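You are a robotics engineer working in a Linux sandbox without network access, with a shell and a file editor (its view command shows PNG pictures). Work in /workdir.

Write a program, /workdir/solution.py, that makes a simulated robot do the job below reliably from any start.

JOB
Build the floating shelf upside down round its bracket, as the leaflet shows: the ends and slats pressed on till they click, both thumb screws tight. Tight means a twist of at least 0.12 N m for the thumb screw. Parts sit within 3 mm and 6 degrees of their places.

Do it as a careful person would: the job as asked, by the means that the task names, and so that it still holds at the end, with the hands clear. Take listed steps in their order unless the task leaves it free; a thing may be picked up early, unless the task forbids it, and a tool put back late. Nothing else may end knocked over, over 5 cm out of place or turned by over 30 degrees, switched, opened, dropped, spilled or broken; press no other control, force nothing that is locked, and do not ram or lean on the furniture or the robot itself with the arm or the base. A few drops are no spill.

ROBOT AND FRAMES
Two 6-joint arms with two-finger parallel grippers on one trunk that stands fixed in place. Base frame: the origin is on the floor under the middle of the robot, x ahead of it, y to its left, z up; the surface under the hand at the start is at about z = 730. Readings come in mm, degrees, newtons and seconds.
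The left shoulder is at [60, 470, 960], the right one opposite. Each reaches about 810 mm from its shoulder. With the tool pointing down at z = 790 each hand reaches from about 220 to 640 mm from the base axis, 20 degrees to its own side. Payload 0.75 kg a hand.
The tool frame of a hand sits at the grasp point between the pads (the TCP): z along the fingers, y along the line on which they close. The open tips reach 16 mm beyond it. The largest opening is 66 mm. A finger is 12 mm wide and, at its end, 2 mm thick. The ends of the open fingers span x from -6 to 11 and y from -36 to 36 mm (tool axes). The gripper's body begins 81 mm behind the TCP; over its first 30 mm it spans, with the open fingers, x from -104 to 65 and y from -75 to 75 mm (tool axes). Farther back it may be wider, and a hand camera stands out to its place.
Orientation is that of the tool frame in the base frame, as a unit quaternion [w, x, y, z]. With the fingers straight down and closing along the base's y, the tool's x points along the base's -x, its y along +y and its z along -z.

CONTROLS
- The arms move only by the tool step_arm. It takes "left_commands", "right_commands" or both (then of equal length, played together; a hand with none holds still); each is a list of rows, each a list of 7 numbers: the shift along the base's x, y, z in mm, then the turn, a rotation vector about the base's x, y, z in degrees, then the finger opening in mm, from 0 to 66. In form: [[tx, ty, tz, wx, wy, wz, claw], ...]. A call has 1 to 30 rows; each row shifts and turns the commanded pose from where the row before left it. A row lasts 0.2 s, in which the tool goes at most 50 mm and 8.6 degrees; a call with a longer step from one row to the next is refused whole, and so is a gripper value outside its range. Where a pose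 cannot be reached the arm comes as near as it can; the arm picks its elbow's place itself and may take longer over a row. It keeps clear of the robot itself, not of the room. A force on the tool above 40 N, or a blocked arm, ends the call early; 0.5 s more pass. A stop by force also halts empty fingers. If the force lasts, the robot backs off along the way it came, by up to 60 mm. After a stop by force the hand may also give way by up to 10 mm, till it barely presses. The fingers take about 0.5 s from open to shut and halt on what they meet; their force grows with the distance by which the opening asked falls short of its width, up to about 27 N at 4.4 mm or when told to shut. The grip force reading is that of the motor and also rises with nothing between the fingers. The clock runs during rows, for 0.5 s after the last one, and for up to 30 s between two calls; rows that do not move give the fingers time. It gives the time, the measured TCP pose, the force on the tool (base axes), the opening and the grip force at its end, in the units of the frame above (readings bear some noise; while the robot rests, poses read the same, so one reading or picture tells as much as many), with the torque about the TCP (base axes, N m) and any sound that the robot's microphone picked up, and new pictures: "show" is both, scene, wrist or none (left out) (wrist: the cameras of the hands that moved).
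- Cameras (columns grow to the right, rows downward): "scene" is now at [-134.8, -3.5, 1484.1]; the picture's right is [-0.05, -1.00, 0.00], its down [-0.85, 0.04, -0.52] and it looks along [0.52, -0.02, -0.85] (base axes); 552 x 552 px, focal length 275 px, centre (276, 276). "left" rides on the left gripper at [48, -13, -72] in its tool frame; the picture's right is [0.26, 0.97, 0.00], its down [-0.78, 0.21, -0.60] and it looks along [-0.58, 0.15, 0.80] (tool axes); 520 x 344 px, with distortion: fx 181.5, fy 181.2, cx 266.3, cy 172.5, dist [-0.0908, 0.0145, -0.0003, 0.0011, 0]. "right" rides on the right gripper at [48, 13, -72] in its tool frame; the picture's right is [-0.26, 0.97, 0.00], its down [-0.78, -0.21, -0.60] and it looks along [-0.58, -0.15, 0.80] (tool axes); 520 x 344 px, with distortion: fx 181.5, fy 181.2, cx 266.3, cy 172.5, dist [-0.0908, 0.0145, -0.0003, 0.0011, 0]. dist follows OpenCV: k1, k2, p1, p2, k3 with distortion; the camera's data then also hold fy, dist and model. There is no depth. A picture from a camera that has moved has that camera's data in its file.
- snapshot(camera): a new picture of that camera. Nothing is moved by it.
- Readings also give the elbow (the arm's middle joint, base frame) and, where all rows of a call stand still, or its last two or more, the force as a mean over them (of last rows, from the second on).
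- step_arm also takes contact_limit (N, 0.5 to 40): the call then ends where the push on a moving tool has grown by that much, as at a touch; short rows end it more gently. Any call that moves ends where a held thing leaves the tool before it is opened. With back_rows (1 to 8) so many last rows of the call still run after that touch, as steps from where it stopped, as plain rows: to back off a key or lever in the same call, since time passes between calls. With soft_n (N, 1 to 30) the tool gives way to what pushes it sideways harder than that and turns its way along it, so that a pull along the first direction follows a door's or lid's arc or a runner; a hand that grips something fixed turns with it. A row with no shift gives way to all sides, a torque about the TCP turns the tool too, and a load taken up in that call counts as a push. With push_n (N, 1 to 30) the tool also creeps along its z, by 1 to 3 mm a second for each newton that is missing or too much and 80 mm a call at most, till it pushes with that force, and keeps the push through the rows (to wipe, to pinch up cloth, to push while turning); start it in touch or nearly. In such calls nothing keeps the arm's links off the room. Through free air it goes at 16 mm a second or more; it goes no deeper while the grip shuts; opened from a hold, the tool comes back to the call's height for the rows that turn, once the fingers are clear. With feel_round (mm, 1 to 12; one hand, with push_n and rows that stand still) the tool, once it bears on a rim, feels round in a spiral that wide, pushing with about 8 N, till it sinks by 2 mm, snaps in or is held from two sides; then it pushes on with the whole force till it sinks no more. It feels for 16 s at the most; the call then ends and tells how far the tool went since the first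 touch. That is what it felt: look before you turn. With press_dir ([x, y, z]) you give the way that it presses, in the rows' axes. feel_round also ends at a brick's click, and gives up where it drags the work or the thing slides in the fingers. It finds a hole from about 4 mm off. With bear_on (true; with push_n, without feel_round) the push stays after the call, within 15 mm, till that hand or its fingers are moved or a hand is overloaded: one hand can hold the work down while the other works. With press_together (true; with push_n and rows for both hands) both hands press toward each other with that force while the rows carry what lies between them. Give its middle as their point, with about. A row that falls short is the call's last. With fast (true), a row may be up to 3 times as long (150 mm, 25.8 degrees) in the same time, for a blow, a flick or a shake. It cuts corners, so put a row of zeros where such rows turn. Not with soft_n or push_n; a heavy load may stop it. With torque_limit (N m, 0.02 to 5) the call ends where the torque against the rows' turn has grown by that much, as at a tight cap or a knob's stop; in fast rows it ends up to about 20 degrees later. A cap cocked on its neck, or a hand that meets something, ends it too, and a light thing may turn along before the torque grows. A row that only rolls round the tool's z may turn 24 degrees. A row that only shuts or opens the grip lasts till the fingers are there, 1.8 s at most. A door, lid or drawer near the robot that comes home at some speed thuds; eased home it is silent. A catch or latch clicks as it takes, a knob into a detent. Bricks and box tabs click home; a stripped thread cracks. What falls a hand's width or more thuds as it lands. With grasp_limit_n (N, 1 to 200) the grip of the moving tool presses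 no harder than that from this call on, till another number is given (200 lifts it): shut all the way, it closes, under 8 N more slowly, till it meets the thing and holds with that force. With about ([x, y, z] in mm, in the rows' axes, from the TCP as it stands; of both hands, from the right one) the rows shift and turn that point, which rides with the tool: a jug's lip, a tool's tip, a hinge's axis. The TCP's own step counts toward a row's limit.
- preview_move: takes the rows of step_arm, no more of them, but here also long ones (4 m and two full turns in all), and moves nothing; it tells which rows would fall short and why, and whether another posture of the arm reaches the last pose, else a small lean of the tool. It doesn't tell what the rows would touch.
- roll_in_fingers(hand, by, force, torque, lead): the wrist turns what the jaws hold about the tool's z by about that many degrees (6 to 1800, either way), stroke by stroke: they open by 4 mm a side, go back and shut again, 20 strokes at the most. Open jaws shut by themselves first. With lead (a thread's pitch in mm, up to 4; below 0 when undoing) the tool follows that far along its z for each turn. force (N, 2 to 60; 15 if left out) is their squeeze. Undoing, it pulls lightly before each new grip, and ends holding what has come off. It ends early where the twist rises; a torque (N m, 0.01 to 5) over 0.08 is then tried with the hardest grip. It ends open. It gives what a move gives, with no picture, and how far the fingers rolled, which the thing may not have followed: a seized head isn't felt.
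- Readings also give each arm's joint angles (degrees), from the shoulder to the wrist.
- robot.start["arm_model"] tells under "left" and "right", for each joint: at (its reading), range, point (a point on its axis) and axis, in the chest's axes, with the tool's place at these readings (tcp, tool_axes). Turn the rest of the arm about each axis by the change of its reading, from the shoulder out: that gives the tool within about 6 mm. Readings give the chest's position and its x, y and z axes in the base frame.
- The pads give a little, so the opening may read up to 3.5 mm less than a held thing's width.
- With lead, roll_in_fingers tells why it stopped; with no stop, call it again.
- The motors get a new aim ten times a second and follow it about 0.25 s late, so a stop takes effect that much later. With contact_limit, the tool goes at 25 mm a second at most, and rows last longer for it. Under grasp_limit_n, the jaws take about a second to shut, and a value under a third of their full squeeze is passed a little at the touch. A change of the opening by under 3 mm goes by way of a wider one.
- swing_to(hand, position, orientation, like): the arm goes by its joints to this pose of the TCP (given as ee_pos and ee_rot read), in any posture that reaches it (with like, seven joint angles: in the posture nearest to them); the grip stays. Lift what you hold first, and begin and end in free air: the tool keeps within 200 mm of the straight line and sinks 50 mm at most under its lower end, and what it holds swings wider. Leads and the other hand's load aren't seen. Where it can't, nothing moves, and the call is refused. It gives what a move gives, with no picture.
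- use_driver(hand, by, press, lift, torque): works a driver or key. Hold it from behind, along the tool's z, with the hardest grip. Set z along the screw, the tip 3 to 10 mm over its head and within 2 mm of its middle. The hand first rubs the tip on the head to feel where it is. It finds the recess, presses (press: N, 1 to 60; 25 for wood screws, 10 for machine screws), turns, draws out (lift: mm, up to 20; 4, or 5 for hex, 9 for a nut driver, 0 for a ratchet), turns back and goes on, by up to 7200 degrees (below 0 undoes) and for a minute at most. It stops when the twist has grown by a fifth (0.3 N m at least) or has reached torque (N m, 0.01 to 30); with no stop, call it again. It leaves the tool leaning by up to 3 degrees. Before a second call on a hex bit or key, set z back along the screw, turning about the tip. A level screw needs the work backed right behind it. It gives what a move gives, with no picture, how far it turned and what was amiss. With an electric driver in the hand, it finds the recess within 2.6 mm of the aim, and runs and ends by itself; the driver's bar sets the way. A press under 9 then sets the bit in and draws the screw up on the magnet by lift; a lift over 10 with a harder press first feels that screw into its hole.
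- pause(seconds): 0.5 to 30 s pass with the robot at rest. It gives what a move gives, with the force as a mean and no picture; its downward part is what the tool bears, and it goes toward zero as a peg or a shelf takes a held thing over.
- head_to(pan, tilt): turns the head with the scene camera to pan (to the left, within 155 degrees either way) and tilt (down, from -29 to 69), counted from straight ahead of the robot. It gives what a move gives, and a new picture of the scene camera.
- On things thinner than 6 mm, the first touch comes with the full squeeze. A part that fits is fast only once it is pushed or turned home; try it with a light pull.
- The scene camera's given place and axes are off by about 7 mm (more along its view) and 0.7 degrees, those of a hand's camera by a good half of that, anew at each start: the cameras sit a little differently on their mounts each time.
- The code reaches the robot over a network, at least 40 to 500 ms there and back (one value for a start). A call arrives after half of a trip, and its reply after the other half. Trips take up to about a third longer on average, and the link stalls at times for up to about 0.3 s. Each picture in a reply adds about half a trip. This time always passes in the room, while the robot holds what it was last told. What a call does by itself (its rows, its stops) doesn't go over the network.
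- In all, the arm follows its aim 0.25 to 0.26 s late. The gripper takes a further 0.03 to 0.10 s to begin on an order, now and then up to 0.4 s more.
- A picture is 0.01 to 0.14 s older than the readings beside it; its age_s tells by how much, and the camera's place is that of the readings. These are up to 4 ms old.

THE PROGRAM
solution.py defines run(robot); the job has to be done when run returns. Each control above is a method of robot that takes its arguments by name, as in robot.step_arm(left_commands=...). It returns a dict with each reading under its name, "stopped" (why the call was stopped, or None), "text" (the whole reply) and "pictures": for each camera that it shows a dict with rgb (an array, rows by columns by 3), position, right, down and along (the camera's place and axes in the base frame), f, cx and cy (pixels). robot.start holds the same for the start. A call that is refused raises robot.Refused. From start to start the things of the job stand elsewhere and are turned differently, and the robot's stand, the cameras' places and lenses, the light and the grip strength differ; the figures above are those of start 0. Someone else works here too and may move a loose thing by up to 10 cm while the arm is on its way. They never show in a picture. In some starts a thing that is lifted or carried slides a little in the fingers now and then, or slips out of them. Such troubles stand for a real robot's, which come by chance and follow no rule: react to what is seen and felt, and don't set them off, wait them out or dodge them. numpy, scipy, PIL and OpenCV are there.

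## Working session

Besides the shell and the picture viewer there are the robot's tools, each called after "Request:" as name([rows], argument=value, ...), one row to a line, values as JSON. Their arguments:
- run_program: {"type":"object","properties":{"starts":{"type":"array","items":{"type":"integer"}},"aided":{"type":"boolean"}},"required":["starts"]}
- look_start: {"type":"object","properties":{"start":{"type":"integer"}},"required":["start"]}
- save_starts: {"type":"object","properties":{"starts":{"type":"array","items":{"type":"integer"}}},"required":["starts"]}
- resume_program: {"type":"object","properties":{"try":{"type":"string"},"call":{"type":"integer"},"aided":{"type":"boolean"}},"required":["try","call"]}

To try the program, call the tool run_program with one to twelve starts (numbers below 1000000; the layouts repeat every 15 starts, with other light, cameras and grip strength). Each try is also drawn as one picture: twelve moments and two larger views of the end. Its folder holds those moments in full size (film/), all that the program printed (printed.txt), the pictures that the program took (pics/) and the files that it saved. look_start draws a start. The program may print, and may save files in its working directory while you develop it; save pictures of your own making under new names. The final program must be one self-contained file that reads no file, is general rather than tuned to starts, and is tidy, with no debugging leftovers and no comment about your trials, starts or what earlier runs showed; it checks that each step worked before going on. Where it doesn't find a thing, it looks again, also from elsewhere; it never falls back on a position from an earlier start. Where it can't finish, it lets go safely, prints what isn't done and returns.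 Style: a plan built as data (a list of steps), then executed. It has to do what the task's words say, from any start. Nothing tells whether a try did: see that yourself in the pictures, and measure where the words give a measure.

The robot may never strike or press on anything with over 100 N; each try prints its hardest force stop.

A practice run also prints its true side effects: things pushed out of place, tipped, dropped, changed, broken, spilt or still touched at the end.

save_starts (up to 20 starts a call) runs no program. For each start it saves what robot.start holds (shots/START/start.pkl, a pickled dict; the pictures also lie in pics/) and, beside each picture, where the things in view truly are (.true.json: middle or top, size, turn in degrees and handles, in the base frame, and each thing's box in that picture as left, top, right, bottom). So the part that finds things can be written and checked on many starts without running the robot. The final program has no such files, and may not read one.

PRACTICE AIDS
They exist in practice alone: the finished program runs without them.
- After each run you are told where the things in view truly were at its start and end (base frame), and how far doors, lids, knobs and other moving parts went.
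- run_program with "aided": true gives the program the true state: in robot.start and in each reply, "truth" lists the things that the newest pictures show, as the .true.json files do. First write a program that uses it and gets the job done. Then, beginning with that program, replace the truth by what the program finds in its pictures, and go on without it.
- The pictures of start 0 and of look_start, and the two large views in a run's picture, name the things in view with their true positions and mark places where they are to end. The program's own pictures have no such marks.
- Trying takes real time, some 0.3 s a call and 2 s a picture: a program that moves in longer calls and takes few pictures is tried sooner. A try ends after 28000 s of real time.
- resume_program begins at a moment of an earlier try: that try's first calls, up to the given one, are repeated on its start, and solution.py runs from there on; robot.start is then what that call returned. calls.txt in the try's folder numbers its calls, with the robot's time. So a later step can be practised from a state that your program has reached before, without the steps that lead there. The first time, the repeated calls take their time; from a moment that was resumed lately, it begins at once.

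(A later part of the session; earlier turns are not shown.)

```bash
cd /workdir; cat src/g_scene.py src/c_parts.py src/f_arm.py
```

```text
# ---------------------------------------------------------------- what is known about the bench

MOUNT_SPREAD = (2, 2, 7, 0.4, 0.4, 0.4)
PINCH = shift(3.5, 0, 10)


class Part:
    """A part that lies on the bench (on nothing), is held (on an arm) or rides on the panel.

    While it is held it has a grasp, and a refuge where it can be left. Once it is seen to sit in its
    place it has a seat, and once it has clicked or is tight it is fast. A misfit has to be set in anew.
    """

    grow = -0.1

    def __init__(self, name, shape, place=np.eye(4)):
        self.name, self.shape, self.link, self.on = name, shape, Link(place), None
        self.grasp, self.refuge, self.misfit = None, None, False
        self.found, self.seat, self.fast, self.turned, self.absences = False, None, False, False, 0

    @property
    def chain(self):
        return (self.link,) if self.on is None else (self.on.link, self.link)

    @property
    def pose(self):
        return end_of(self.chain)

    @property
    def middle(self):
        return carry(self.pose, (self.shape.low + self.shape.high) / 2)

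    @property
    def length(self):
        return self.pose[:3, np.argmax(self.shape.high - self.shape.low)]

    @property
    def seen_before(self):
        return self.pose[:3, 3].any()

    def put(self, place, on=None):
        self.on, self.found, self.absences = on, True, 0
        self.link.value = place if on is None else inverse(on.link.value) @ place

    def lose(self):
        """Keeps the pose only as the place from which to search."""
        self.put(self.pose)
        self.found, self.seat, self.fast = False, None, False

    def level_spread(self, side, angle, height=0.0, lean=0.0):
        """A spread in the plane of the bench."""
        return seen_from(inverse(self.pose) @ shift(*self.middle), (side, side, height, lean, lean, angle))

    def loose_spread(self, size):
        """A spread for a part that is not held. Unless it rests on a face, it may lean and rise too."""
        leans = all(norm(self.pose[2, :3] - face[2, :3]) > 1e-4 for face, _ in RESTS[self.shape])
        return self.level_spread(size, size, 0.4 * size * leans, 0.4 * size * leans)

    def held_spread(self, size):
        """A spread between the fingers, where a part slides and swings more than it twists."""
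        spread = np.array([size, 0.2, size, 0.4 + self.grasp.droop * size, 1.5 * size, 0.4])
        return seen_from(inverse(self.link.value) @ PINCH, spread)

    def square_to_pads(self, share=1.0):
        """Takes a held part to lie flat and in the middle between the pads."""
        now, meant = inverse(self.link.value) @ PINCH, self.grasp.pose @ PINCH
        closing = meant[:3, 1]
        swing = np.degrees(np.cross(now[:3, 1], closing)) * (0 if self.grasp.droop else share)
        place = now[:3, 3] + closing * (closing @ (meant - now)[:3, 3]) * share
        self.link.value = PINCH @ inverse(pose(rotation_of(swing) @ now[:3, :3], place))


def fingers_of(arm):
    return [Body(FINGER, [arm.link, Link(finger_pose(side, arm.width))], 1.0) for side in (-1, 1)]


class Bench:
    """The arms, the board with its block for the screws, and the parts."""

    def __init__(self, robot):
        self.robot, self.random, self.surveyed, self.target = robot, np.random.default_rng(0), False, None
        self.kit = [Part(name, shape) for name, shape, count in KIT for _ in range(count)]
        self.board, self.block, self.panel = Part("board", BOARD), Part("block", BLOCK), self.kit[0]
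        self.left, self.right = self.arms = [Arm(robot, hand) for hand in SIDES]
        self.left.other, self.right.other = self.right, self.left
        self.leg, self.failed_legs, self.searches, self.tries, self.knocked = None, [], 0, collections.Counter(), False

    @property
    def trunk(self):
        """The pose of the robot's own stand, as the arms' errors put it."""
        left, right = (arm.errors[6:9] for arm in self.arms)
        return shift(*(left + right) / 2) @ turn(Z, np.degrees((right - left)[0] / 940))

    @property
    def parts(self):
        return [part for part in self.kit if part.found and (self.panel.found or part.on is not self.panel)]

    @property
    def bodies(self):
        return [body for body in (self.board, self.block, *self.parts) if body.found and self.board.found]

    @property
    def clicks(self):
        return self.left.clicks + self.right.clicks

    def with_riders(self, part):
        return [body for body in self.bodies if part.link in body.chain]

    def missing(self, name=None):
        return [part for part in self.kit if not part.found and name in (None, part.name)]

    def loose(self, name=None):
        """The parts that are still to be taken."""
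        return [part for part in self.parts if part is not self.panel and part.seat is None
                and not isinstance(part.on, Arm) and name in (None, part.name)]

    def unsteady(self):
        """The loose parts, and the ribs as long as no spar holds them."""
        seated = [part for part in self.parts if part.seat is not None]
        return self.loose() + seated * all(part.shape is RIB for part in seated)

    def part_in(self, seat):
        return next((part for part in self.kit if part.seat is seat), None)

    def view(self, arm):
        picture = self.robot.snapshot(camera=arm.hand)["pictures"][arm.hand]
        fingers = fingers_of(arm) + (fingers_of(arm.other) if arm.other.held else [])
        return View(picture, [arm.link, arm.mount], self.bodies, fingers)

    def calibrate_camera(self, arm):
        """Finds where the camera sits on the hand, from the edges of the fingers."""
        views = []
        for opening in (10, 30, FULL_OPENING):
            arm.grip(opening)
            views.append(self.view(arm))
            views[-1].bodies = views[-1].fingers
        Fit(views, None, {arm.mount: MOUNT_SPREAD}).seek().refine((2.0, 1.3, 0.8))

    def look(self, arm, sought=None, view=None):
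        """Corrects the arm and the parts by a new picture. Sought parts (part: spread) may be far off."""
        view, sought = view or self.view(arm), sought or {}
        spreads = {arm.link: arm.spread()}
        spreads.update({body.link: body.level_spread(0.5, 0.4) for body in self.bodies[1:] if body.on is None})
        spreads.update({part.link: spread for part, spread in sought.items()})
        if arm.held:
            self.check_hold(view, arm.held)
        fit = Fit([view], [body for body in self.bodies if body is not arm.held], spreads)
        if norm(spreads[arm.link][3:]).max() > 0.4:
            fit.seek([arm.link], [body for body in fit.bodies if body not in sought])
        for part in sought:
            fit.seek([part.link], self.with_riders(part))
        arm.learn(fit.refine().doubt(arm.link))
        self.count_absences(view)
        return view

    def count_absences(self, view):
        """Counts for each unsteady part the pictures in a row that should show it well and do not."""
        for part in self.unsteady():
            if norm(part.middle - view.pose[:3, 3]) < 300:
                share, count = agreement([view], part)
                if count > 0.15 * len(part.shape.points):
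                    part.absences = 0 if share > 0.42 else part.absences + (share < 0.3)

    @staticmethod
    def check_hold(view, part):
        """Follows a part in the fingers, and takes it to have slid only if that fits clearly better."""
        part.square_to_pads(0.5)
        before = part.link.value
        Fit([view], [part], {part.link: part.held_spread(0.25)}).refine()
        for size, doubtful in ((2.5, 1.0), (5.0, 0.55)):
            kept, (score, count) = part.link.value, agreement([view], part)
            if score < doubtful:
                part.link.value = before
                Fit([view], [part], {part.link: part.held_spread(size)}).seek()
                Fit([view], [part], {part.link: part.held_spread(0.4)}).refine()
                if agreement([view], part)[0] < score + max(0.02 * size, 5 / (count + 1)):
                    part.link.value = kept

    def check(self, arm, part, size=1.3):
        """Looks at a part, and takes it to have been pushed far only if that fits clearly better."""
        view, bodies = self.look(arm, {part: part.loose_spread(size)}), self.with_riders(part)
        kept, score = part.link.value, agreement([view], *bodies)[0]
        Fit([view], bodies, {part.link: part.level_spread(9, 3)}).seek().refine()
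        if agreement([view], *bodies)[0] < score + 0.06:
            part.link.value = kept
        else:
            view = self.look(arm, {part: part.loose_spread(1.3)})
        share, count = agreement([view], part)
        if max(share, agreement([view], *bodies)[0]) < 0.36 and count > 0.1 * len(part.shape.points):
            part.lose()
            raise Trouble(f"the {part.name} is not where it was")
        return view
# ---------------------------------------------------------------- the parts
# Each part's origin is the middle of its foot, with x along its length and z up. The panel,
# the bracket and the board have y along their length and x away from the robot.

TABLE_Z, BOARD_Z = 730.0, 739.0
BLOCK_DEPTH, THREAD_START, THREAD_END = 20.0, 14.0, 20.0
GROOVES, DOWELS, ARMS = (-60, 0, 60), (-163, 163), (-110, 110)

RAILS = [(-82, -72, -130, 130, 0, 8.5), (-115, -105, -388, -198, 0, 12), (105, 115, -388, -198, 0, 12)]
STOCK = [(128, 160, 265, 385, 0, 24)] + [(-170, 170, y - 27.5, y + 27.5, 12, 18) for y in (-248, -338)]
BOARD, STOCKED = (Shape([(-175, 175, -400, 400, -9, 0), *RAILS, *stock]) for stock in ([], STOCK))
BLOCK_PLACE, BLOCK_HOLES = shift(144, 325), [(0, y, 24) for y in (-30, 30)]
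BLOCK = Shape([(-16, 16, -60, 60, 0, 24)], holes=[(*at, 3.5) for at in BLOCK_HOLES])
PANEL = Shape([(-60, 60, -170, 170, 0, 10), (52, 60, -170, 170, 10, 48)],
              [(-52.4, 44.4, y - 6.35, y + 6.35, 5, 11) for y in GROOVES],
              pins=[(x, y, 3, 10, 16) for x in (-39, 31) for y in DOWELS])
RIB = Shape([(-48, 48, -6, 6, 0, 37)], [(-6.5, 6.5, -7, 7, 21, 38)])
SPAR = Shape([(-150, 150, -6, 6, 0, 32)], [(x - 6.6, x + 6.6, -7, 7, -1, 17.7) for x in GROOVES]
             + [(x - 8.4, x + 8.4, -7, 7, 8.2, 25) for x in ARMS])
END = Shape([(-55.6, 55.6, -7, 7, 0, 32)], pins=[(x, 0, 3, 32, 36.5) for x in (-28, 28)])
BRACKET = Shape([(-50, -46, -152, 152, 0, 31)] + [(-46, 50, y - 7.5, y + 7.5, 8.5, 23.5) for y in ARMS],
                holes=[(-23.5, y, 23.5, 4.2) for y in ARMS])
SLAT = Shape([(-170, 170, -27.5, 27.5, 0, 6)], holes=[(x, 0, 6, 3.3) for x in DOWELS])
DRILLED = Shape([(-170, 170, -27.5, 27.5, 0, 6)],
                holes=[(x, 0, 6, 3.3) for x in DOWELS] + [(x, 0, 6, r) for x in ARMS for r in (3, 6.5)])
SCREW = Shape(pins=[(0, 0, 2.5, 0, 20), (0, 0, 11.2, 20, 31)])
KIT = [("panel", PANEL, 1), ("rib", RIB, 3), ("spar", SPAR, 1), ("end", END, 2), ("bracket", BRACKET, 1),
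       ("plain slat", SLAT, 1), ("drilled slat", DRILLED, 1), ("thumb screw", SCREW, 2)]

# How each part may rest, and on what heights.
UPRIGHT, FLAT, HEADLONG = np.eye(4), turn(X, 90), turn(X, 180)
RESTS = {
    PANEL: [(UPRIGHT, BOARD_Z)],
    SCREW: [(UPRIGHT, BOARD_Z)],
    BRACKET: [(UPRIGHT, BOARD_Z), (turn(Y, 4.9), BOARD_Z), (turn(Y, 4.9), TABLE_Z)],
    **{shape: [(UPRIGHT, BOARD_Z + 12), (UPRIGHT, BOARD_Z)] for shape in (SLAT, DRILLED)},
    **{shape: list(itertools.product((UPRIGHT, FLAT), (BOARD_Z, TABLE_Z, BOARD_Z + 10))) for shape in (SPAR, END, RIB)},
}

# A finger's own axes are the tool's x, the tool's z, and outward from its pad.
FINGER = Shape(
    lines=[((-1.25, 16.35, 0), (-23.57, -45.66, 6.22)), ((-1.25, 16.0, 0.07), (8.3, 16.38, 0)),
           ((8.38, 16.64, 1.87), (17.84, -29.73, 22.06))],
    hulls=[[(-1.2, 16, 0.1), (8.2, 16, 0.1), (-1.2, 16, 1.8), (8.2, 16, 1.8), (-26, -53, 7), (-26, -53, 16),
            (15, -38, 5.5), (20, -42, 26), (-12, -57, 27), (15, -57, 7)],
           np.r_[ring(21, -50, 7, 7.5, 8), ring(21, -50, 26, 7.5, 8)], corners((-16, 19.5, -82, -56, 7, 27))])


def finger_pose(side, opening):
    return pose(np.array([[1, 0, 0], [0, 0, side], [0, 1, 0]]), (0, side * opening / 2, 0))
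# ---------------------------------------------------------------- moving an arm

FULL_OPENING = 66.0
ROWS_PER_CALL = 30
PLAY = np.array([0.09, 1.1, 0.3, 0.12, 0.1, 0.06])
STIFFNESS = np.array([3000, 3900, 6000, 2700, 2700, 2000])
# How wrong the readings may be: six joint angles, the shoulder's place and tilt, and a
# passing error at the tool that is forgotten as the arm moves on.
ERROR_SPREAD = np.array([1.3, 0.2, 0.4, 2.2, 1.6, 2.2, 14, 14, 4, 0.2, 0.25, 0.4, 0.4, 0.5, 0.1, 0.1, 0.1])
PASSING = slice(11, 17)


class Trouble(Exception):
    """A step did not work as planned."""


def tool_reading(reply, hand):
    w, x, y, z = reply[hand + "_ee_rot"]
    return pose(Rotation.from_quat([x, y, z, w]).as_matrix(), reply[hand + "_ee_pos"])


def camera_reading(picture):
    return pose(squared(np.stack([picture["right"], picture["down"], picture["along"]], 1)), picture["position"])


class Arm:
    """One arm. Poses that go in and out are true ones: the readings' errors are allowed for."""

    def __init__(self, robot, hand):
        self.robot, self.hand, self.other = robot, hand, None
        self.forget()
        self.mount = Link(inverse(tool_reading(robot.start, hand)) @ camera_reading(robot.start["pictures"][hand]))
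        self.joints, self.held, self.clicks = None, None, 0
        self.reply = robot.start
        self.read(robot.start)
        self.start_afresh()
        self.command[:3, :3], self.opening = DOWN[:3, :3], FULL_OPENING

    def forget(self):
        self.errors, self.doubt = np.zeros(len(ERROR_SPREAD)), np.diag(ERROR_SPREAD ** 2)

    def true_pose(self, joints, errors=None):
        errors = self.errors if errors is None else errors
        return self.footing(errors) @ forward(self.hand, joints + errors[:6]) @ twist(errors[PASSING])

    def footing(self, errors):
        return shift(*shoulder(self.hand)) @ twist(np.r_[errors[6:11], 0]) @ shift(*-shoulder(self.hand))

    def joints_for(self, target, near=None):
        plain = inverse(self.footing(self.errors)) @ target @ inverse(twist(self.errors[PASSING]))
        return solve(self.hand, plain, near) - self.errors[:6]

    @property
    def pose(self):
        return self.link.value

    @property
    def torque(self):
        return np.array(self.reply[self.hand + "_ft_torque"])

    def read(self, reply):
        sign = -SIDES[self.hand]
        rough = np.delete(reply[self.hand + "_joint angles"], 2) * (sign, 1, 1, sign, 1, sign)
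        joints = solve(self.hand, tool_reading(reply, self.hand), rough)
        joints = rough if np.isnan(joints).any() else joints
        if self.joints is not None:
            keep = np.ones(len(ERROR_SPREAD))
            keep[PASSING] = np.exp(-norm(joints - self.joints) / 40)
            self.errors = self.errors * keep
            self.doubt = self.doubt * np.outer(keep, keep) + np.diag(ERROR_SPREAD ** 2 * (1 - keep ** 2))
        self.joints, self.link = joints, Link(self.true_pose(joints))
        self.width, self.squeeze = reply[self.hand + "_gripper_width"], reply[self.hand + "_grip_force"]

    def call(self, control, **options):
        try:
            self.reply = getattr(self.robot, control)(**options)
        except self.robot.Refused as refusal:
            self.start_afresh()
            raise Trouble(f"a move of the {self.hand} arm was refused: {refusal}") from refusal
        self.read(self.reply)
        self.other.read(self.reply)
        self.clicks += len(re.findall(r"snap|click", "".join(re.findall(r"heard:.*", self.reply["text"]))))
        return self.reply

    def error_rates(self):
        here = self.true_pose(self.joints)
        return np.array([gap(here, self.true_pose(self.joints, self.errors + step * 0.01)) * 100
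                         for step in np.eye(len(self.errors))]).T

    def spread(self):
        """How far the tool may be from where it is thought to be."""
        rates = self.error_rates()
        return np.linalg.cholesky(rates @ self.doubt @ rates.T + np.diag([0.1, 0.1, 0.1, 0.04, 0.04, 0.04]) ** 2)

    def learn(self, doubt):
        """Takes in where a picture has put the tool's link, and the covariance left by that picture."""
        rates, spread = self.error_rates(), self.spread()
        before = spread @ spread.T
        gain = self.doubt @ rates.T @ np.linalg.inv(before)
        self.errors = self.errors + gain @ gap(self.true_pose(self.joints), self.pose)
        self.doubt = self.doubt - gain @ (before - doubt) @ gain.T

    def send(self, aims, rest=0, **options):
        """Commands these joint angles, one row each, then some rows of rest."""
        rows, sag = [], np.nan_to_num(solve(self.hand, self.command, self.aim) - self.aim)
        for self.aim in aims:
            here, last = forward(self.hand, self.aim + sag), self.command
            step = np.r_[here[:3, 3] - last[:3, 3], vector_of(here @ inverse(last))]
            rolls = not step[:3].round(1).any() and norm(np.cross(step[3:], last[:3, 2])) < 0.1
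            count = int(max(norm(step[:3]) / 49, norm(step[3:]) / (23 if rolls else 8.5))) + 1
            step = np.r_[(step[:3] / count).round(1), (step[3:] / count).round(2)]
            rows += [[*map(float, step), self.opening]] * count
            self.command = pose(rotation_of(step[3:] * count) @ last[:3, :3], last[:3, 3] + step[:3] * count)
        rows += [[0.0] * 6 + [float(self.opening)]] * rest
        for first in range(0, len(rows), ROWS_PER_CALL):
            reply = self.call("step_arm", **{self.hand + "_commands": rows[first:first + ROWS_PER_CALL]}, **options)
            if reply["stopped"] or "out of reach" in reply["text"]:
                self.start_afresh()
                raise Trouble(f"the {self.hand} arm was stopped: {reply['stopped'] or 'it does not reach'}")

    def start_afresh(self):
        """Takes the commanded pose to be the measured one."""
        self.aim, self.wound, self.command = self.joints, np.zeros(6), forward(self.hand, self.joints)

    def pin_command(self):
        """In free air, makes the commanded pose exactly what it is thought to be."""
        x, y, z, w = Rotation.from_matrix(self.command[:3, :3]).as_quat()
        self.call("swing_to", hand=self.hand, position=self.command[:3, 3].tolist(), orientation=[w, x, y, z],
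                  like=list(self.reply[self.hand + "_joint angles"]))

    def relax(self):
        """Eases each joint into the middle of its play, where the shaking of a roll does not move it."""
        self.send(list(np.linspace(self.aim, self.joints, 7)[1:]))

    def roll_to(self, angle, stride=20.0, **options):
        """Turns the last joint alone."""
        angles = np.linspace(self.aim[5], angle, int(abs(angle - self.aim[5]) / stride) + 2)[1:]
        self.send([np.r_[self.aim[:5], each] for each in angles], **options)

    def follow(self, path, rest=0, push=None, **options):
        """Goes through these joint angles, leading each joint by the play that its friction takes up.

        With push, a force and a torque about the tool, the joints' springs are wound up to give it.
        """
        if np.isnan(path).any():
            raise Trouble(f"the {self.hand} arm does not reach")
        aims, lean = [], ((self.aim - self.wound - self.joints) / PLAY).clip(-1, 1)
        self.wound = np.zeros(6)
        if push is not None:
            self.wound = jacobian(self.hand, path[-1]).T @ (push * np.repeat([np.degrees(1), 1], 3)) / STIFFNESS
        start = since = self.joints
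        for last, joints in zip([self.joints, *path], path):
            since = np.where((joints - last) * lean < 0, last, since)
            lean = (lean + (joints - last) / 0.15).clip(-1, 1)
            lean[1] = 1 if self.wound[1] > 0 else lean[1]
            aims.append(joints + lean * PLAY + self.wound)
        self.send(aims, rest, **options)
        if push is None:
            slid, lead = (abs(lean) == 1) & ((self.joints - since) * lean > 0.12), self.aim - self.joints
            trust = min(0.3 + abs(self.joints - start).max() / 10, 1)
            self.aim = self.aim + trust * (np.where(slid, lean * PLAY, lead.clip(-PLAY, PLAY)) - lead)

    def through(self, tools, **options):
        """Goes through some poses, one row for each."""
        path = [self.joints]
        for tool in tools:
            path.append(self.joints_for(tool, path[-1]))
        self.follow(path[1:], **options)

    def glide(self, target, stride=8.0, **options):
        """Goes straight to a pose, by about a stride's length in each row."""
        step = gap(self.pose, target)
        count = int(max(norm(step[:3]) / stride, norm(step[3:]) / (stride / 2))) + 1
        self.through([between(self.pose, target, (k + 1) / count) for k in range(count)], **options)

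    def miss(self, target, lever=50.0):
        """How far points that lie a lever's length from the tool are from where they should be."""
        step = gap(self.pose, target)
        return np.hypot(norm(step[:3]), lever * np.radians(norm(step[3:])))

    def go(self, target, within=2.5, stride=8.0, lever=50.0, tries=4):
        """Goes straight to a pose and corrects till it is near enough. Tells whether it got there."""
        for _ in range(tries):
            if self.miss(target, lever) < within:
                break
            self.glide(target, stride, rest=int(self.miss(target) > 12))
        return self.miss(target, lever) < within

    def grip(self, opening, **options):
        self.opening = float(np.clip(opening, 0, FULL_OPENING))
        self.send([], rest=2, **options)
```

```bash
cd /workdir; cat dev/build.py; cat dev/hooks.py; cat dev/dry.py; cat dev/ed.py; cat dev/pan.py; cat dev/st.py
```

```text
import glob,sys
# build.py [upto-letter] [extra files]: concatenates src into solution.py
up=sys.argv[1] if len(sys.argv)>1 else 'z'
t=''.join(open(f).read().rstrip('\n')+'\n\n\n' for f in sorted(glob.glob('/workdir/src/*.py')) if f.split('/')[-1][0]<=up)+''.join(open(f).read().rstrip('\n')+'\n\n\n' for f in sys.argv[2:])
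open('/workdir/solution.py','w').write(t.rstrip('\n')+'\n'); compile(t,'solution.py','exec'); print(t.count('\n'),'lines')
import pickle,os,time,traceback
np.set_printoptions(precision=2,suppress=True,linewidth=220)
START=int(os.getcwd().split('start')[-1]) if 'start' in os.getcwd() else 0
LOG=open('dev.txt','w',buffering=1) if 'start' in os.getcwd() else None
STATE={'t':0,'n':0,'calls':0}
def NOTE(*a): pass
def say(*a): print('[%d c%d]'%(STATE['t'],STATE['calls']),*[('%.2f'%x if isinstance(x,(float,np.floating)) else re.sub(r'(?<=\[) +|(?<= ) +| +(?=\])','',str(x))) for x in a],file=LOG)
def _draw(view,s=1.5):
    im=cv2.resize(np.ascontiguousarray(view.rgb[...,::-1]),None,fx=s,fy=s,interpolation=cv2.INTER_CUBIC)
    for m in gather([view],None,2,4):
        hit=(m.strength*np.exp(-.5*(m.offsets/.9)**4)).max(1)
        for p,h in zip(m.pixels,hit): cv2.circle(im,tuple(np.int32(((p+.5)*s-.5)*16)),12,(0,255,0) if h>.3 else (255,0,255),-1,cv2.LINE_AA,4)
    return np.ascontiguousarray(im[::-1,::-1]) if view.rgb.shape[0]!=view.rgb.shape[1] else im
_look=Bench.look
def _hook_look(self,arm,sought=None,*a,**k):
    t=time.process_time(); before=arm.pose; old={p:p.link.value for p in self.bodies}; v=_look(self,arm,sought,*a,**k); t=time.process_time()-t
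    STATE['n']+=1; n=STATE['n']; im=_draw(v); cv2.putText(im,'%d t%d %s'%(n,STATE['t'],arm.hand),(4,14),0,.5,(0,255,255),1); cv2.imwrite('v%03d.jpg'%n,im)
    txt=' '.join('%s:%.2f/%d%s'%(p.name,*agreement([v],p),str(gap(old[p],p.link.value).round(1))+_terr(p)) for p in dict.fromkeys([*(sought or {}),*([arm.held] if arm.held else [])]) if p in old)
    txt+=''.join(' ABS:%s%d'%(p.name[:4],p.absences) for p in self.unsteady() if p.absences)
    say('  look',n,arm.hand[0],'%.1fs'%t,gap(before,arm.pose).round(1),'P%.2f/%d B%.2f/%d'%(*agreement([v],self.panel),*agreement([v],self.board)),txt)
    pickle.dump(dict(rgb=v.rgb,focal=v.focal,centre=v.centre,dist=v.dist,tool=arm.pose,mount=arm.mount.value,width=arm.width,hand=arm.hand,truth=STATE.get('truth'),old=[old.get(p) for p in self.parts],board=self.board.pose,block=self.block.pose,joints=arm.joints,errors=arm.errors,parts=[(p.name,p.pose,'arm' if isinstance(p.on,Arm) else p.on and p.on.name) for p in self.parts]),open('v%03d.pkl'%n,'wb'))
    return v
Bench.look=_hook_look
CL=[]; _call=Arm.call
def _hook_call(self,control,**o):
    q=self.joints; r=_call(self,control,**o); CL.append((self.hand,control,o,q,self.joints,self.aim,self.wound,self.held and self.held.name,r['stopped'],r.get(self.hand+'_force'))); len(CL)%200 or pickle.dump(CL,open('cl.pkl','wb')); STATE['t']=r['t']; STATE['calls']+=1
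    extra=[l for l in r['text'].split('\n') if not any(l.startswith(k) for k in ('t:','left_','right_','left j','right j','chest','head pan','truth'))]
    if extra or r['stopped']: say('  >>',control,' | '.join(extra)[:300])
    return r
Arm.call=_hook_call
_view=Bench.view
class _Tap:
    def __init__(s,r): s.r=r
    def snapshot(s,**k): x=s.r.snapshot(**k); STATE['truth']=x.get('truth') or []; return x
def _hook_view(self,arm):
    STATE['calls']+=1; r=self.robot; self.robot=_Tap(r)
    try: return _view(self,arm)
    finally: self.robot=r
def _terr(p):
    T=[x for x in STATE.get('truth',[]) if dict(slat='plain',end='end piece').get(p.name,p.name) in x['name'] and p.name not in('board','block')]
    if not T: return ''
    x=min(T,key=lambda x:norm(p.middle-x['centre'])); tilt=np.degrees(np.arccos(np.clip(p.pose[2,2],-1,1)))
    return ' E%s t%.1f/%d'%(str((p.middle-x['centre']).round(1)),tilt,x['tilt'])
Bench.view=_hook_view
def tru(arm,*keys):
    return ' '.join('%s(%d,%d,%d)y%dt%d'%(k[0],*x['centre'],x['yaw'],x['tilt']) for k in keys for x in arm.reply.get('truth') or [] if k in x['name'])

_run=run
def run(robot):
    t=time.process_time()
    try: _run(robot)
    except Exception: say('CRASH',traceback.format_exc())
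    say('END cpu',time.process_time()-t)

# ---- practice only: starts 1000..1999 let parts fall on purpose
if 1000<=START<2000:
    _rng=np.random.default_rng(START); _take=take_hold; _follow=Arm.follow; DOOM={'n':0}
    def take_hold(arm,part,grasp,refuge):
        _take(arm,part,grasp,refuge)
        if part.name!='panel' and DOOM['n']<5 and _rng.random()<(0.45 if 'slat' in part.name or 'screw' in part.name or part.name in('bracket','spar') else 0.2): DOOM['t']=STATE['t']+_rng.uniform(1,13); DOOM['part']=part
        else: DOOM['part']=None
    def _doomed_follow(self,path,rest=0,push=None,**o):
        if self.held and self.held is DOOM.get('part') and STATE['t']+0.2*len(path)+0.5>DOOM['t']:
            DOOM['part']=None
            if push is None and not np.isnan(path).any():
                k=int(np.clip((DOOM['t']-STATE['t'])/0.2,1,len(path))); _follow(self,path[:k]); DOOM['n']+=1
                say('DROP',self.held.name,self.held.middle)
                self.grip(min(self.width+12,66)); self.send([],rest=3); self.grip(0); self.start_afresh()
                raise Trouble('dropped on purpose')
        return _follow(self,path,rest,push,**o)
    Arm.follow=_doomed_follow
exec(open('/workdir/dev/lib.py').read())
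import json
def tru(*a): return ''
def true_part_pose(x):
    n=x['name']; c=np.array(x['centre'],float); nm,sh=[(a,b) for a,b,_ in KIT if a in n][0]
    R=turn(Z,x['yaw']+(90 if sh in (RIB,END,PANEL,BRACKET) else 0))
    if x['tilt']:
        if sh is SCREW: R=turn(Z,TILTWAY(c))@turn(Y,x['tilt'])
        elif sh is BRACKET: R=R@turn(Y,x['tilt'])
        elif sh is RIB: R=turn(Z,-90)@turn(X,90)
        else: R=R@turn(X,90)
    return nm,shift(*c)@R@shift(*-(sh.low+sh.high)/2)
def fake(s,noise=0):
    f=glob.glob(f'shots/{s}/**/*scene*.true.json',recursive=True)
    th=json.load(open(f[0])); th=th if isinstance(th,list) else th.get('things',th)
    st=pickle.load(open(f'shots/{s}/start.pkl','rb'))
    class R: start=st
    b=Bench(R); bd=[x for x in th if 'board' in x['name']][0]; b.board.put(shift(*bd['centre'][:2],739)@turn(Z,bd['yaw']+90))
    b.block.put(b.board.pose@BLOCK_PLACE)
    global TILTWAY
    TILTWAY=lambda c: 180 if c[0]-bd["centre"][0]>170 else 270
    for x in th:
        if any(a in x['name'] for a,*_ in KIT):
            nm,P=true_part_pose(x); b.missing(nm)[0].put(P)
    b.surveyed=True; return b
LEGS=[]
def set_out(bench,leg):
    part=leg.start.part; x=''
    if isinstance(leg.start,Passing):
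        _,given,place=leg.start.ways[bench.arms.index(leg.arm),GRASPS[part.shape].index(leg.grasp)]
        x='PASS'; say(leg.arm.other.joints_for(place@given.pose),leg.arm.joints_for(place@leg.grasp.pose),hands_apart(given.pose,given.width,leg.grasp.pose,leg.grasp.width+16))
    LEGS.append('%s%s:%s%.0f'%(x,part.name[0],leg.arm.hand[0].upper(),leg.cost)); leg.arm.held=part
def put_down(bench,arm,place):
    LEGS[-1]+='>(%d,%d)'%tuple(carry(inverse(bench.board.pose),place[:3,3])[:2]); arm.held.put(place); arm.held=None
def drag(bench,t):
    leg=best_leg(Stop(bench,bench.panel,bench.panel.pose),Stop(bench,bench.panel,t,lift=80)); LEGS.append('DRAG%d:%.0f'%(round(gap(bench.board.pose,t)[1]),leg.cost)); bench.panel.put(t)
if __name__=='__main__':
  for s in [int(a) for a in sys.argv[1:] if a[0]!='-']:
    b=fake(s); t=time.process_time(); LEGS.clear()
    try:
        while (step:=next_step(b)):
            if step.act is fit:
                arm,seat=fetch(b,step.name,step.seat,step.lift); p=arm.held; arm.held=None; p.put(b.panel.pose@seat@shift(z=-20*(p.shape is SCREW)),b.panel); p.seat=step.seat; p.fast=True
            else: step.act(b,step)
    except Trouble as e: LEGS.append('TROUBLE '+str(e))
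    print(s,'%.0fs'%(time.process_time()-t),*LEGS,flush=True)
def ed(f,*pairs):
    f='/workdir/src/'+f if '/' not in f else f
    import glob
    f=glob.glob(f+'*')[0]; t=open(f).read()
    for a,b in zip(pairs[::2],pairs[1::2]):
        assert t.count(a)==1,(t.count(a),a)
        t=t.replace(a,b)
    open(f,'w').write(t)
def fn(f,name,new,end=None):
    "replaces a top-level def/class or (indented) method by name"
    import glob,re
    f=glob.glob('/workdir/src/'+f+'*')[0]; t=open(f).read()
    m=list(re.finditer(r'^( *)(def|class) %s\b'%name,t,re.M)); assert len(m)==1,(name,len(m)); m=m[0]
    e=re.compile(r'\n\n+ {0,%d}\S'%len(m[1])).search(t,m.end())
    while e and len(m[1])==0 and t[e.start():e.end()].count('\n')<3: e=re.compile(r'\n\n+\S').search(t,e.end())
    open(f,'w').write(t[:m.start()]+new.strip('\n')+(t[e.start():] if e else '\n'))
exec(open('/workdir/dev/lib.py').read())
# pan.py RUN START first last: re-finds the panel with what is seated on it
a=[int(x) for x in sys.argv[1:] if x[0]!='-']; run=f'runs/{a[0]:03d}_start{a[1]}'
views=[load_view(f'{run}/v{n:03d}.pkl') for n in range(a[2],a[3]+1)]; ref=load_view(f'{run}/v{(a[4] if len(a)>4 else a[2]):03d}.pkl')
bench=bare_bench(ref.d['board'],ref.parts[0].pose)
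for p,(n,P,on) in list(zip(ref.parts,ref.d['parts']))[1:]:
    q=bench.missing(n)[0]; q.put(P,bench.panel if on=='panel' else None); q.seat=q.link.value if on=='panel' else None
old=bench.panel.middle; bench.panel.lose(); t=time.process_time()
chart=chart_of(bench,views,around(old,260))
for sc,g in resting_guesses(bench,chart,bench.panel): print(round(sc,2),g.pose[:3,3],heading(g.pose))
print(time.process_time()-t,[ (x['centre'],x['yaw']) for x in views[-1].d['truth'] if 'panel' in x['name']])
__name__='x'
exec(open('/workdir/dev/dry.py').read())
def state(run,s,n):
    "the bench as the program knew it after look n"
    d=f'/workdir/runs/{run:03d}_start{s}'; b=fake(s%15); seen=set()
    D=pickle.load(open(f'{d}/v{n:03d}.pkl','rb'))
    for k in range(n,0,-1):
        e=pickle.load(open(f'{d}/v{k:03d}.pkl','rb'))
        if e['hand'] not in seen: seen.add(e['hand']); a=getattr(b,e['hand']); a.errors=e['errors']; a.mount.value=e['mount']
        if len(seen)==2: break
    for p in b.kit: p.found=False
    b.board.put(D['board']); b.block.put(D.get('block',D['board']@BLOCK_PLACE))
    for nm,P,on in D['parts']:
        p=b.missing(nm)[0]; p.put(P,b.panel if on=='panel' else None)
        if on=='panel':
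            st=[t for t in PLAN if t.name==nm and norm((t.seat-p.link.value)[:2,3])<8]
            if st: p.seat=st[0].seat; p.fast=True
    b.target=b.panel.pose
    return b
def why(b,p,top=14):
    s=Stop(b,p,p.pose); G=GRASPS[p.shape]; rows=[]
    print(p.name,'board',carry(inverse(b.board.pose),p.middle).round(),'trunk',carry(inverse(b.trunk),p.middle).round(),round(heading(p.pose)),round(tilt(p.pose)),'down:',(tilt(s.tools)>127).sum(),'reach',np.isfinite(s.costs).sum(1))
    for k in np.nonzero(np.isfinite(s.costs).any(0))[0]:
        t=s.tools[k]; o,r=opening_for(b,t,G[k].width,p,p); pts=carry(t,hand_points(o))
        cl={q.name:q.shape.clearance(carry(inverse(q.pose),pts)).min() for q in b.bodies if q is not p}; cl['table']=pts[:,2].min()-TABLE_Z
        w=min(cl,key=cl.get); rows.append((min(r,off_trunk(b,t)),k,(G[k].pose@PINCH)[:3,3].round(),t[:3,2].round(2),t[:3,0].round(1),s.costs[:,k].round(1),round(r,1),w,round(off_trunk(b,t),1)))
    for r in sorted(rows,key=lambda r:-r[0])[:top]: print(' ',*r[1:])
```

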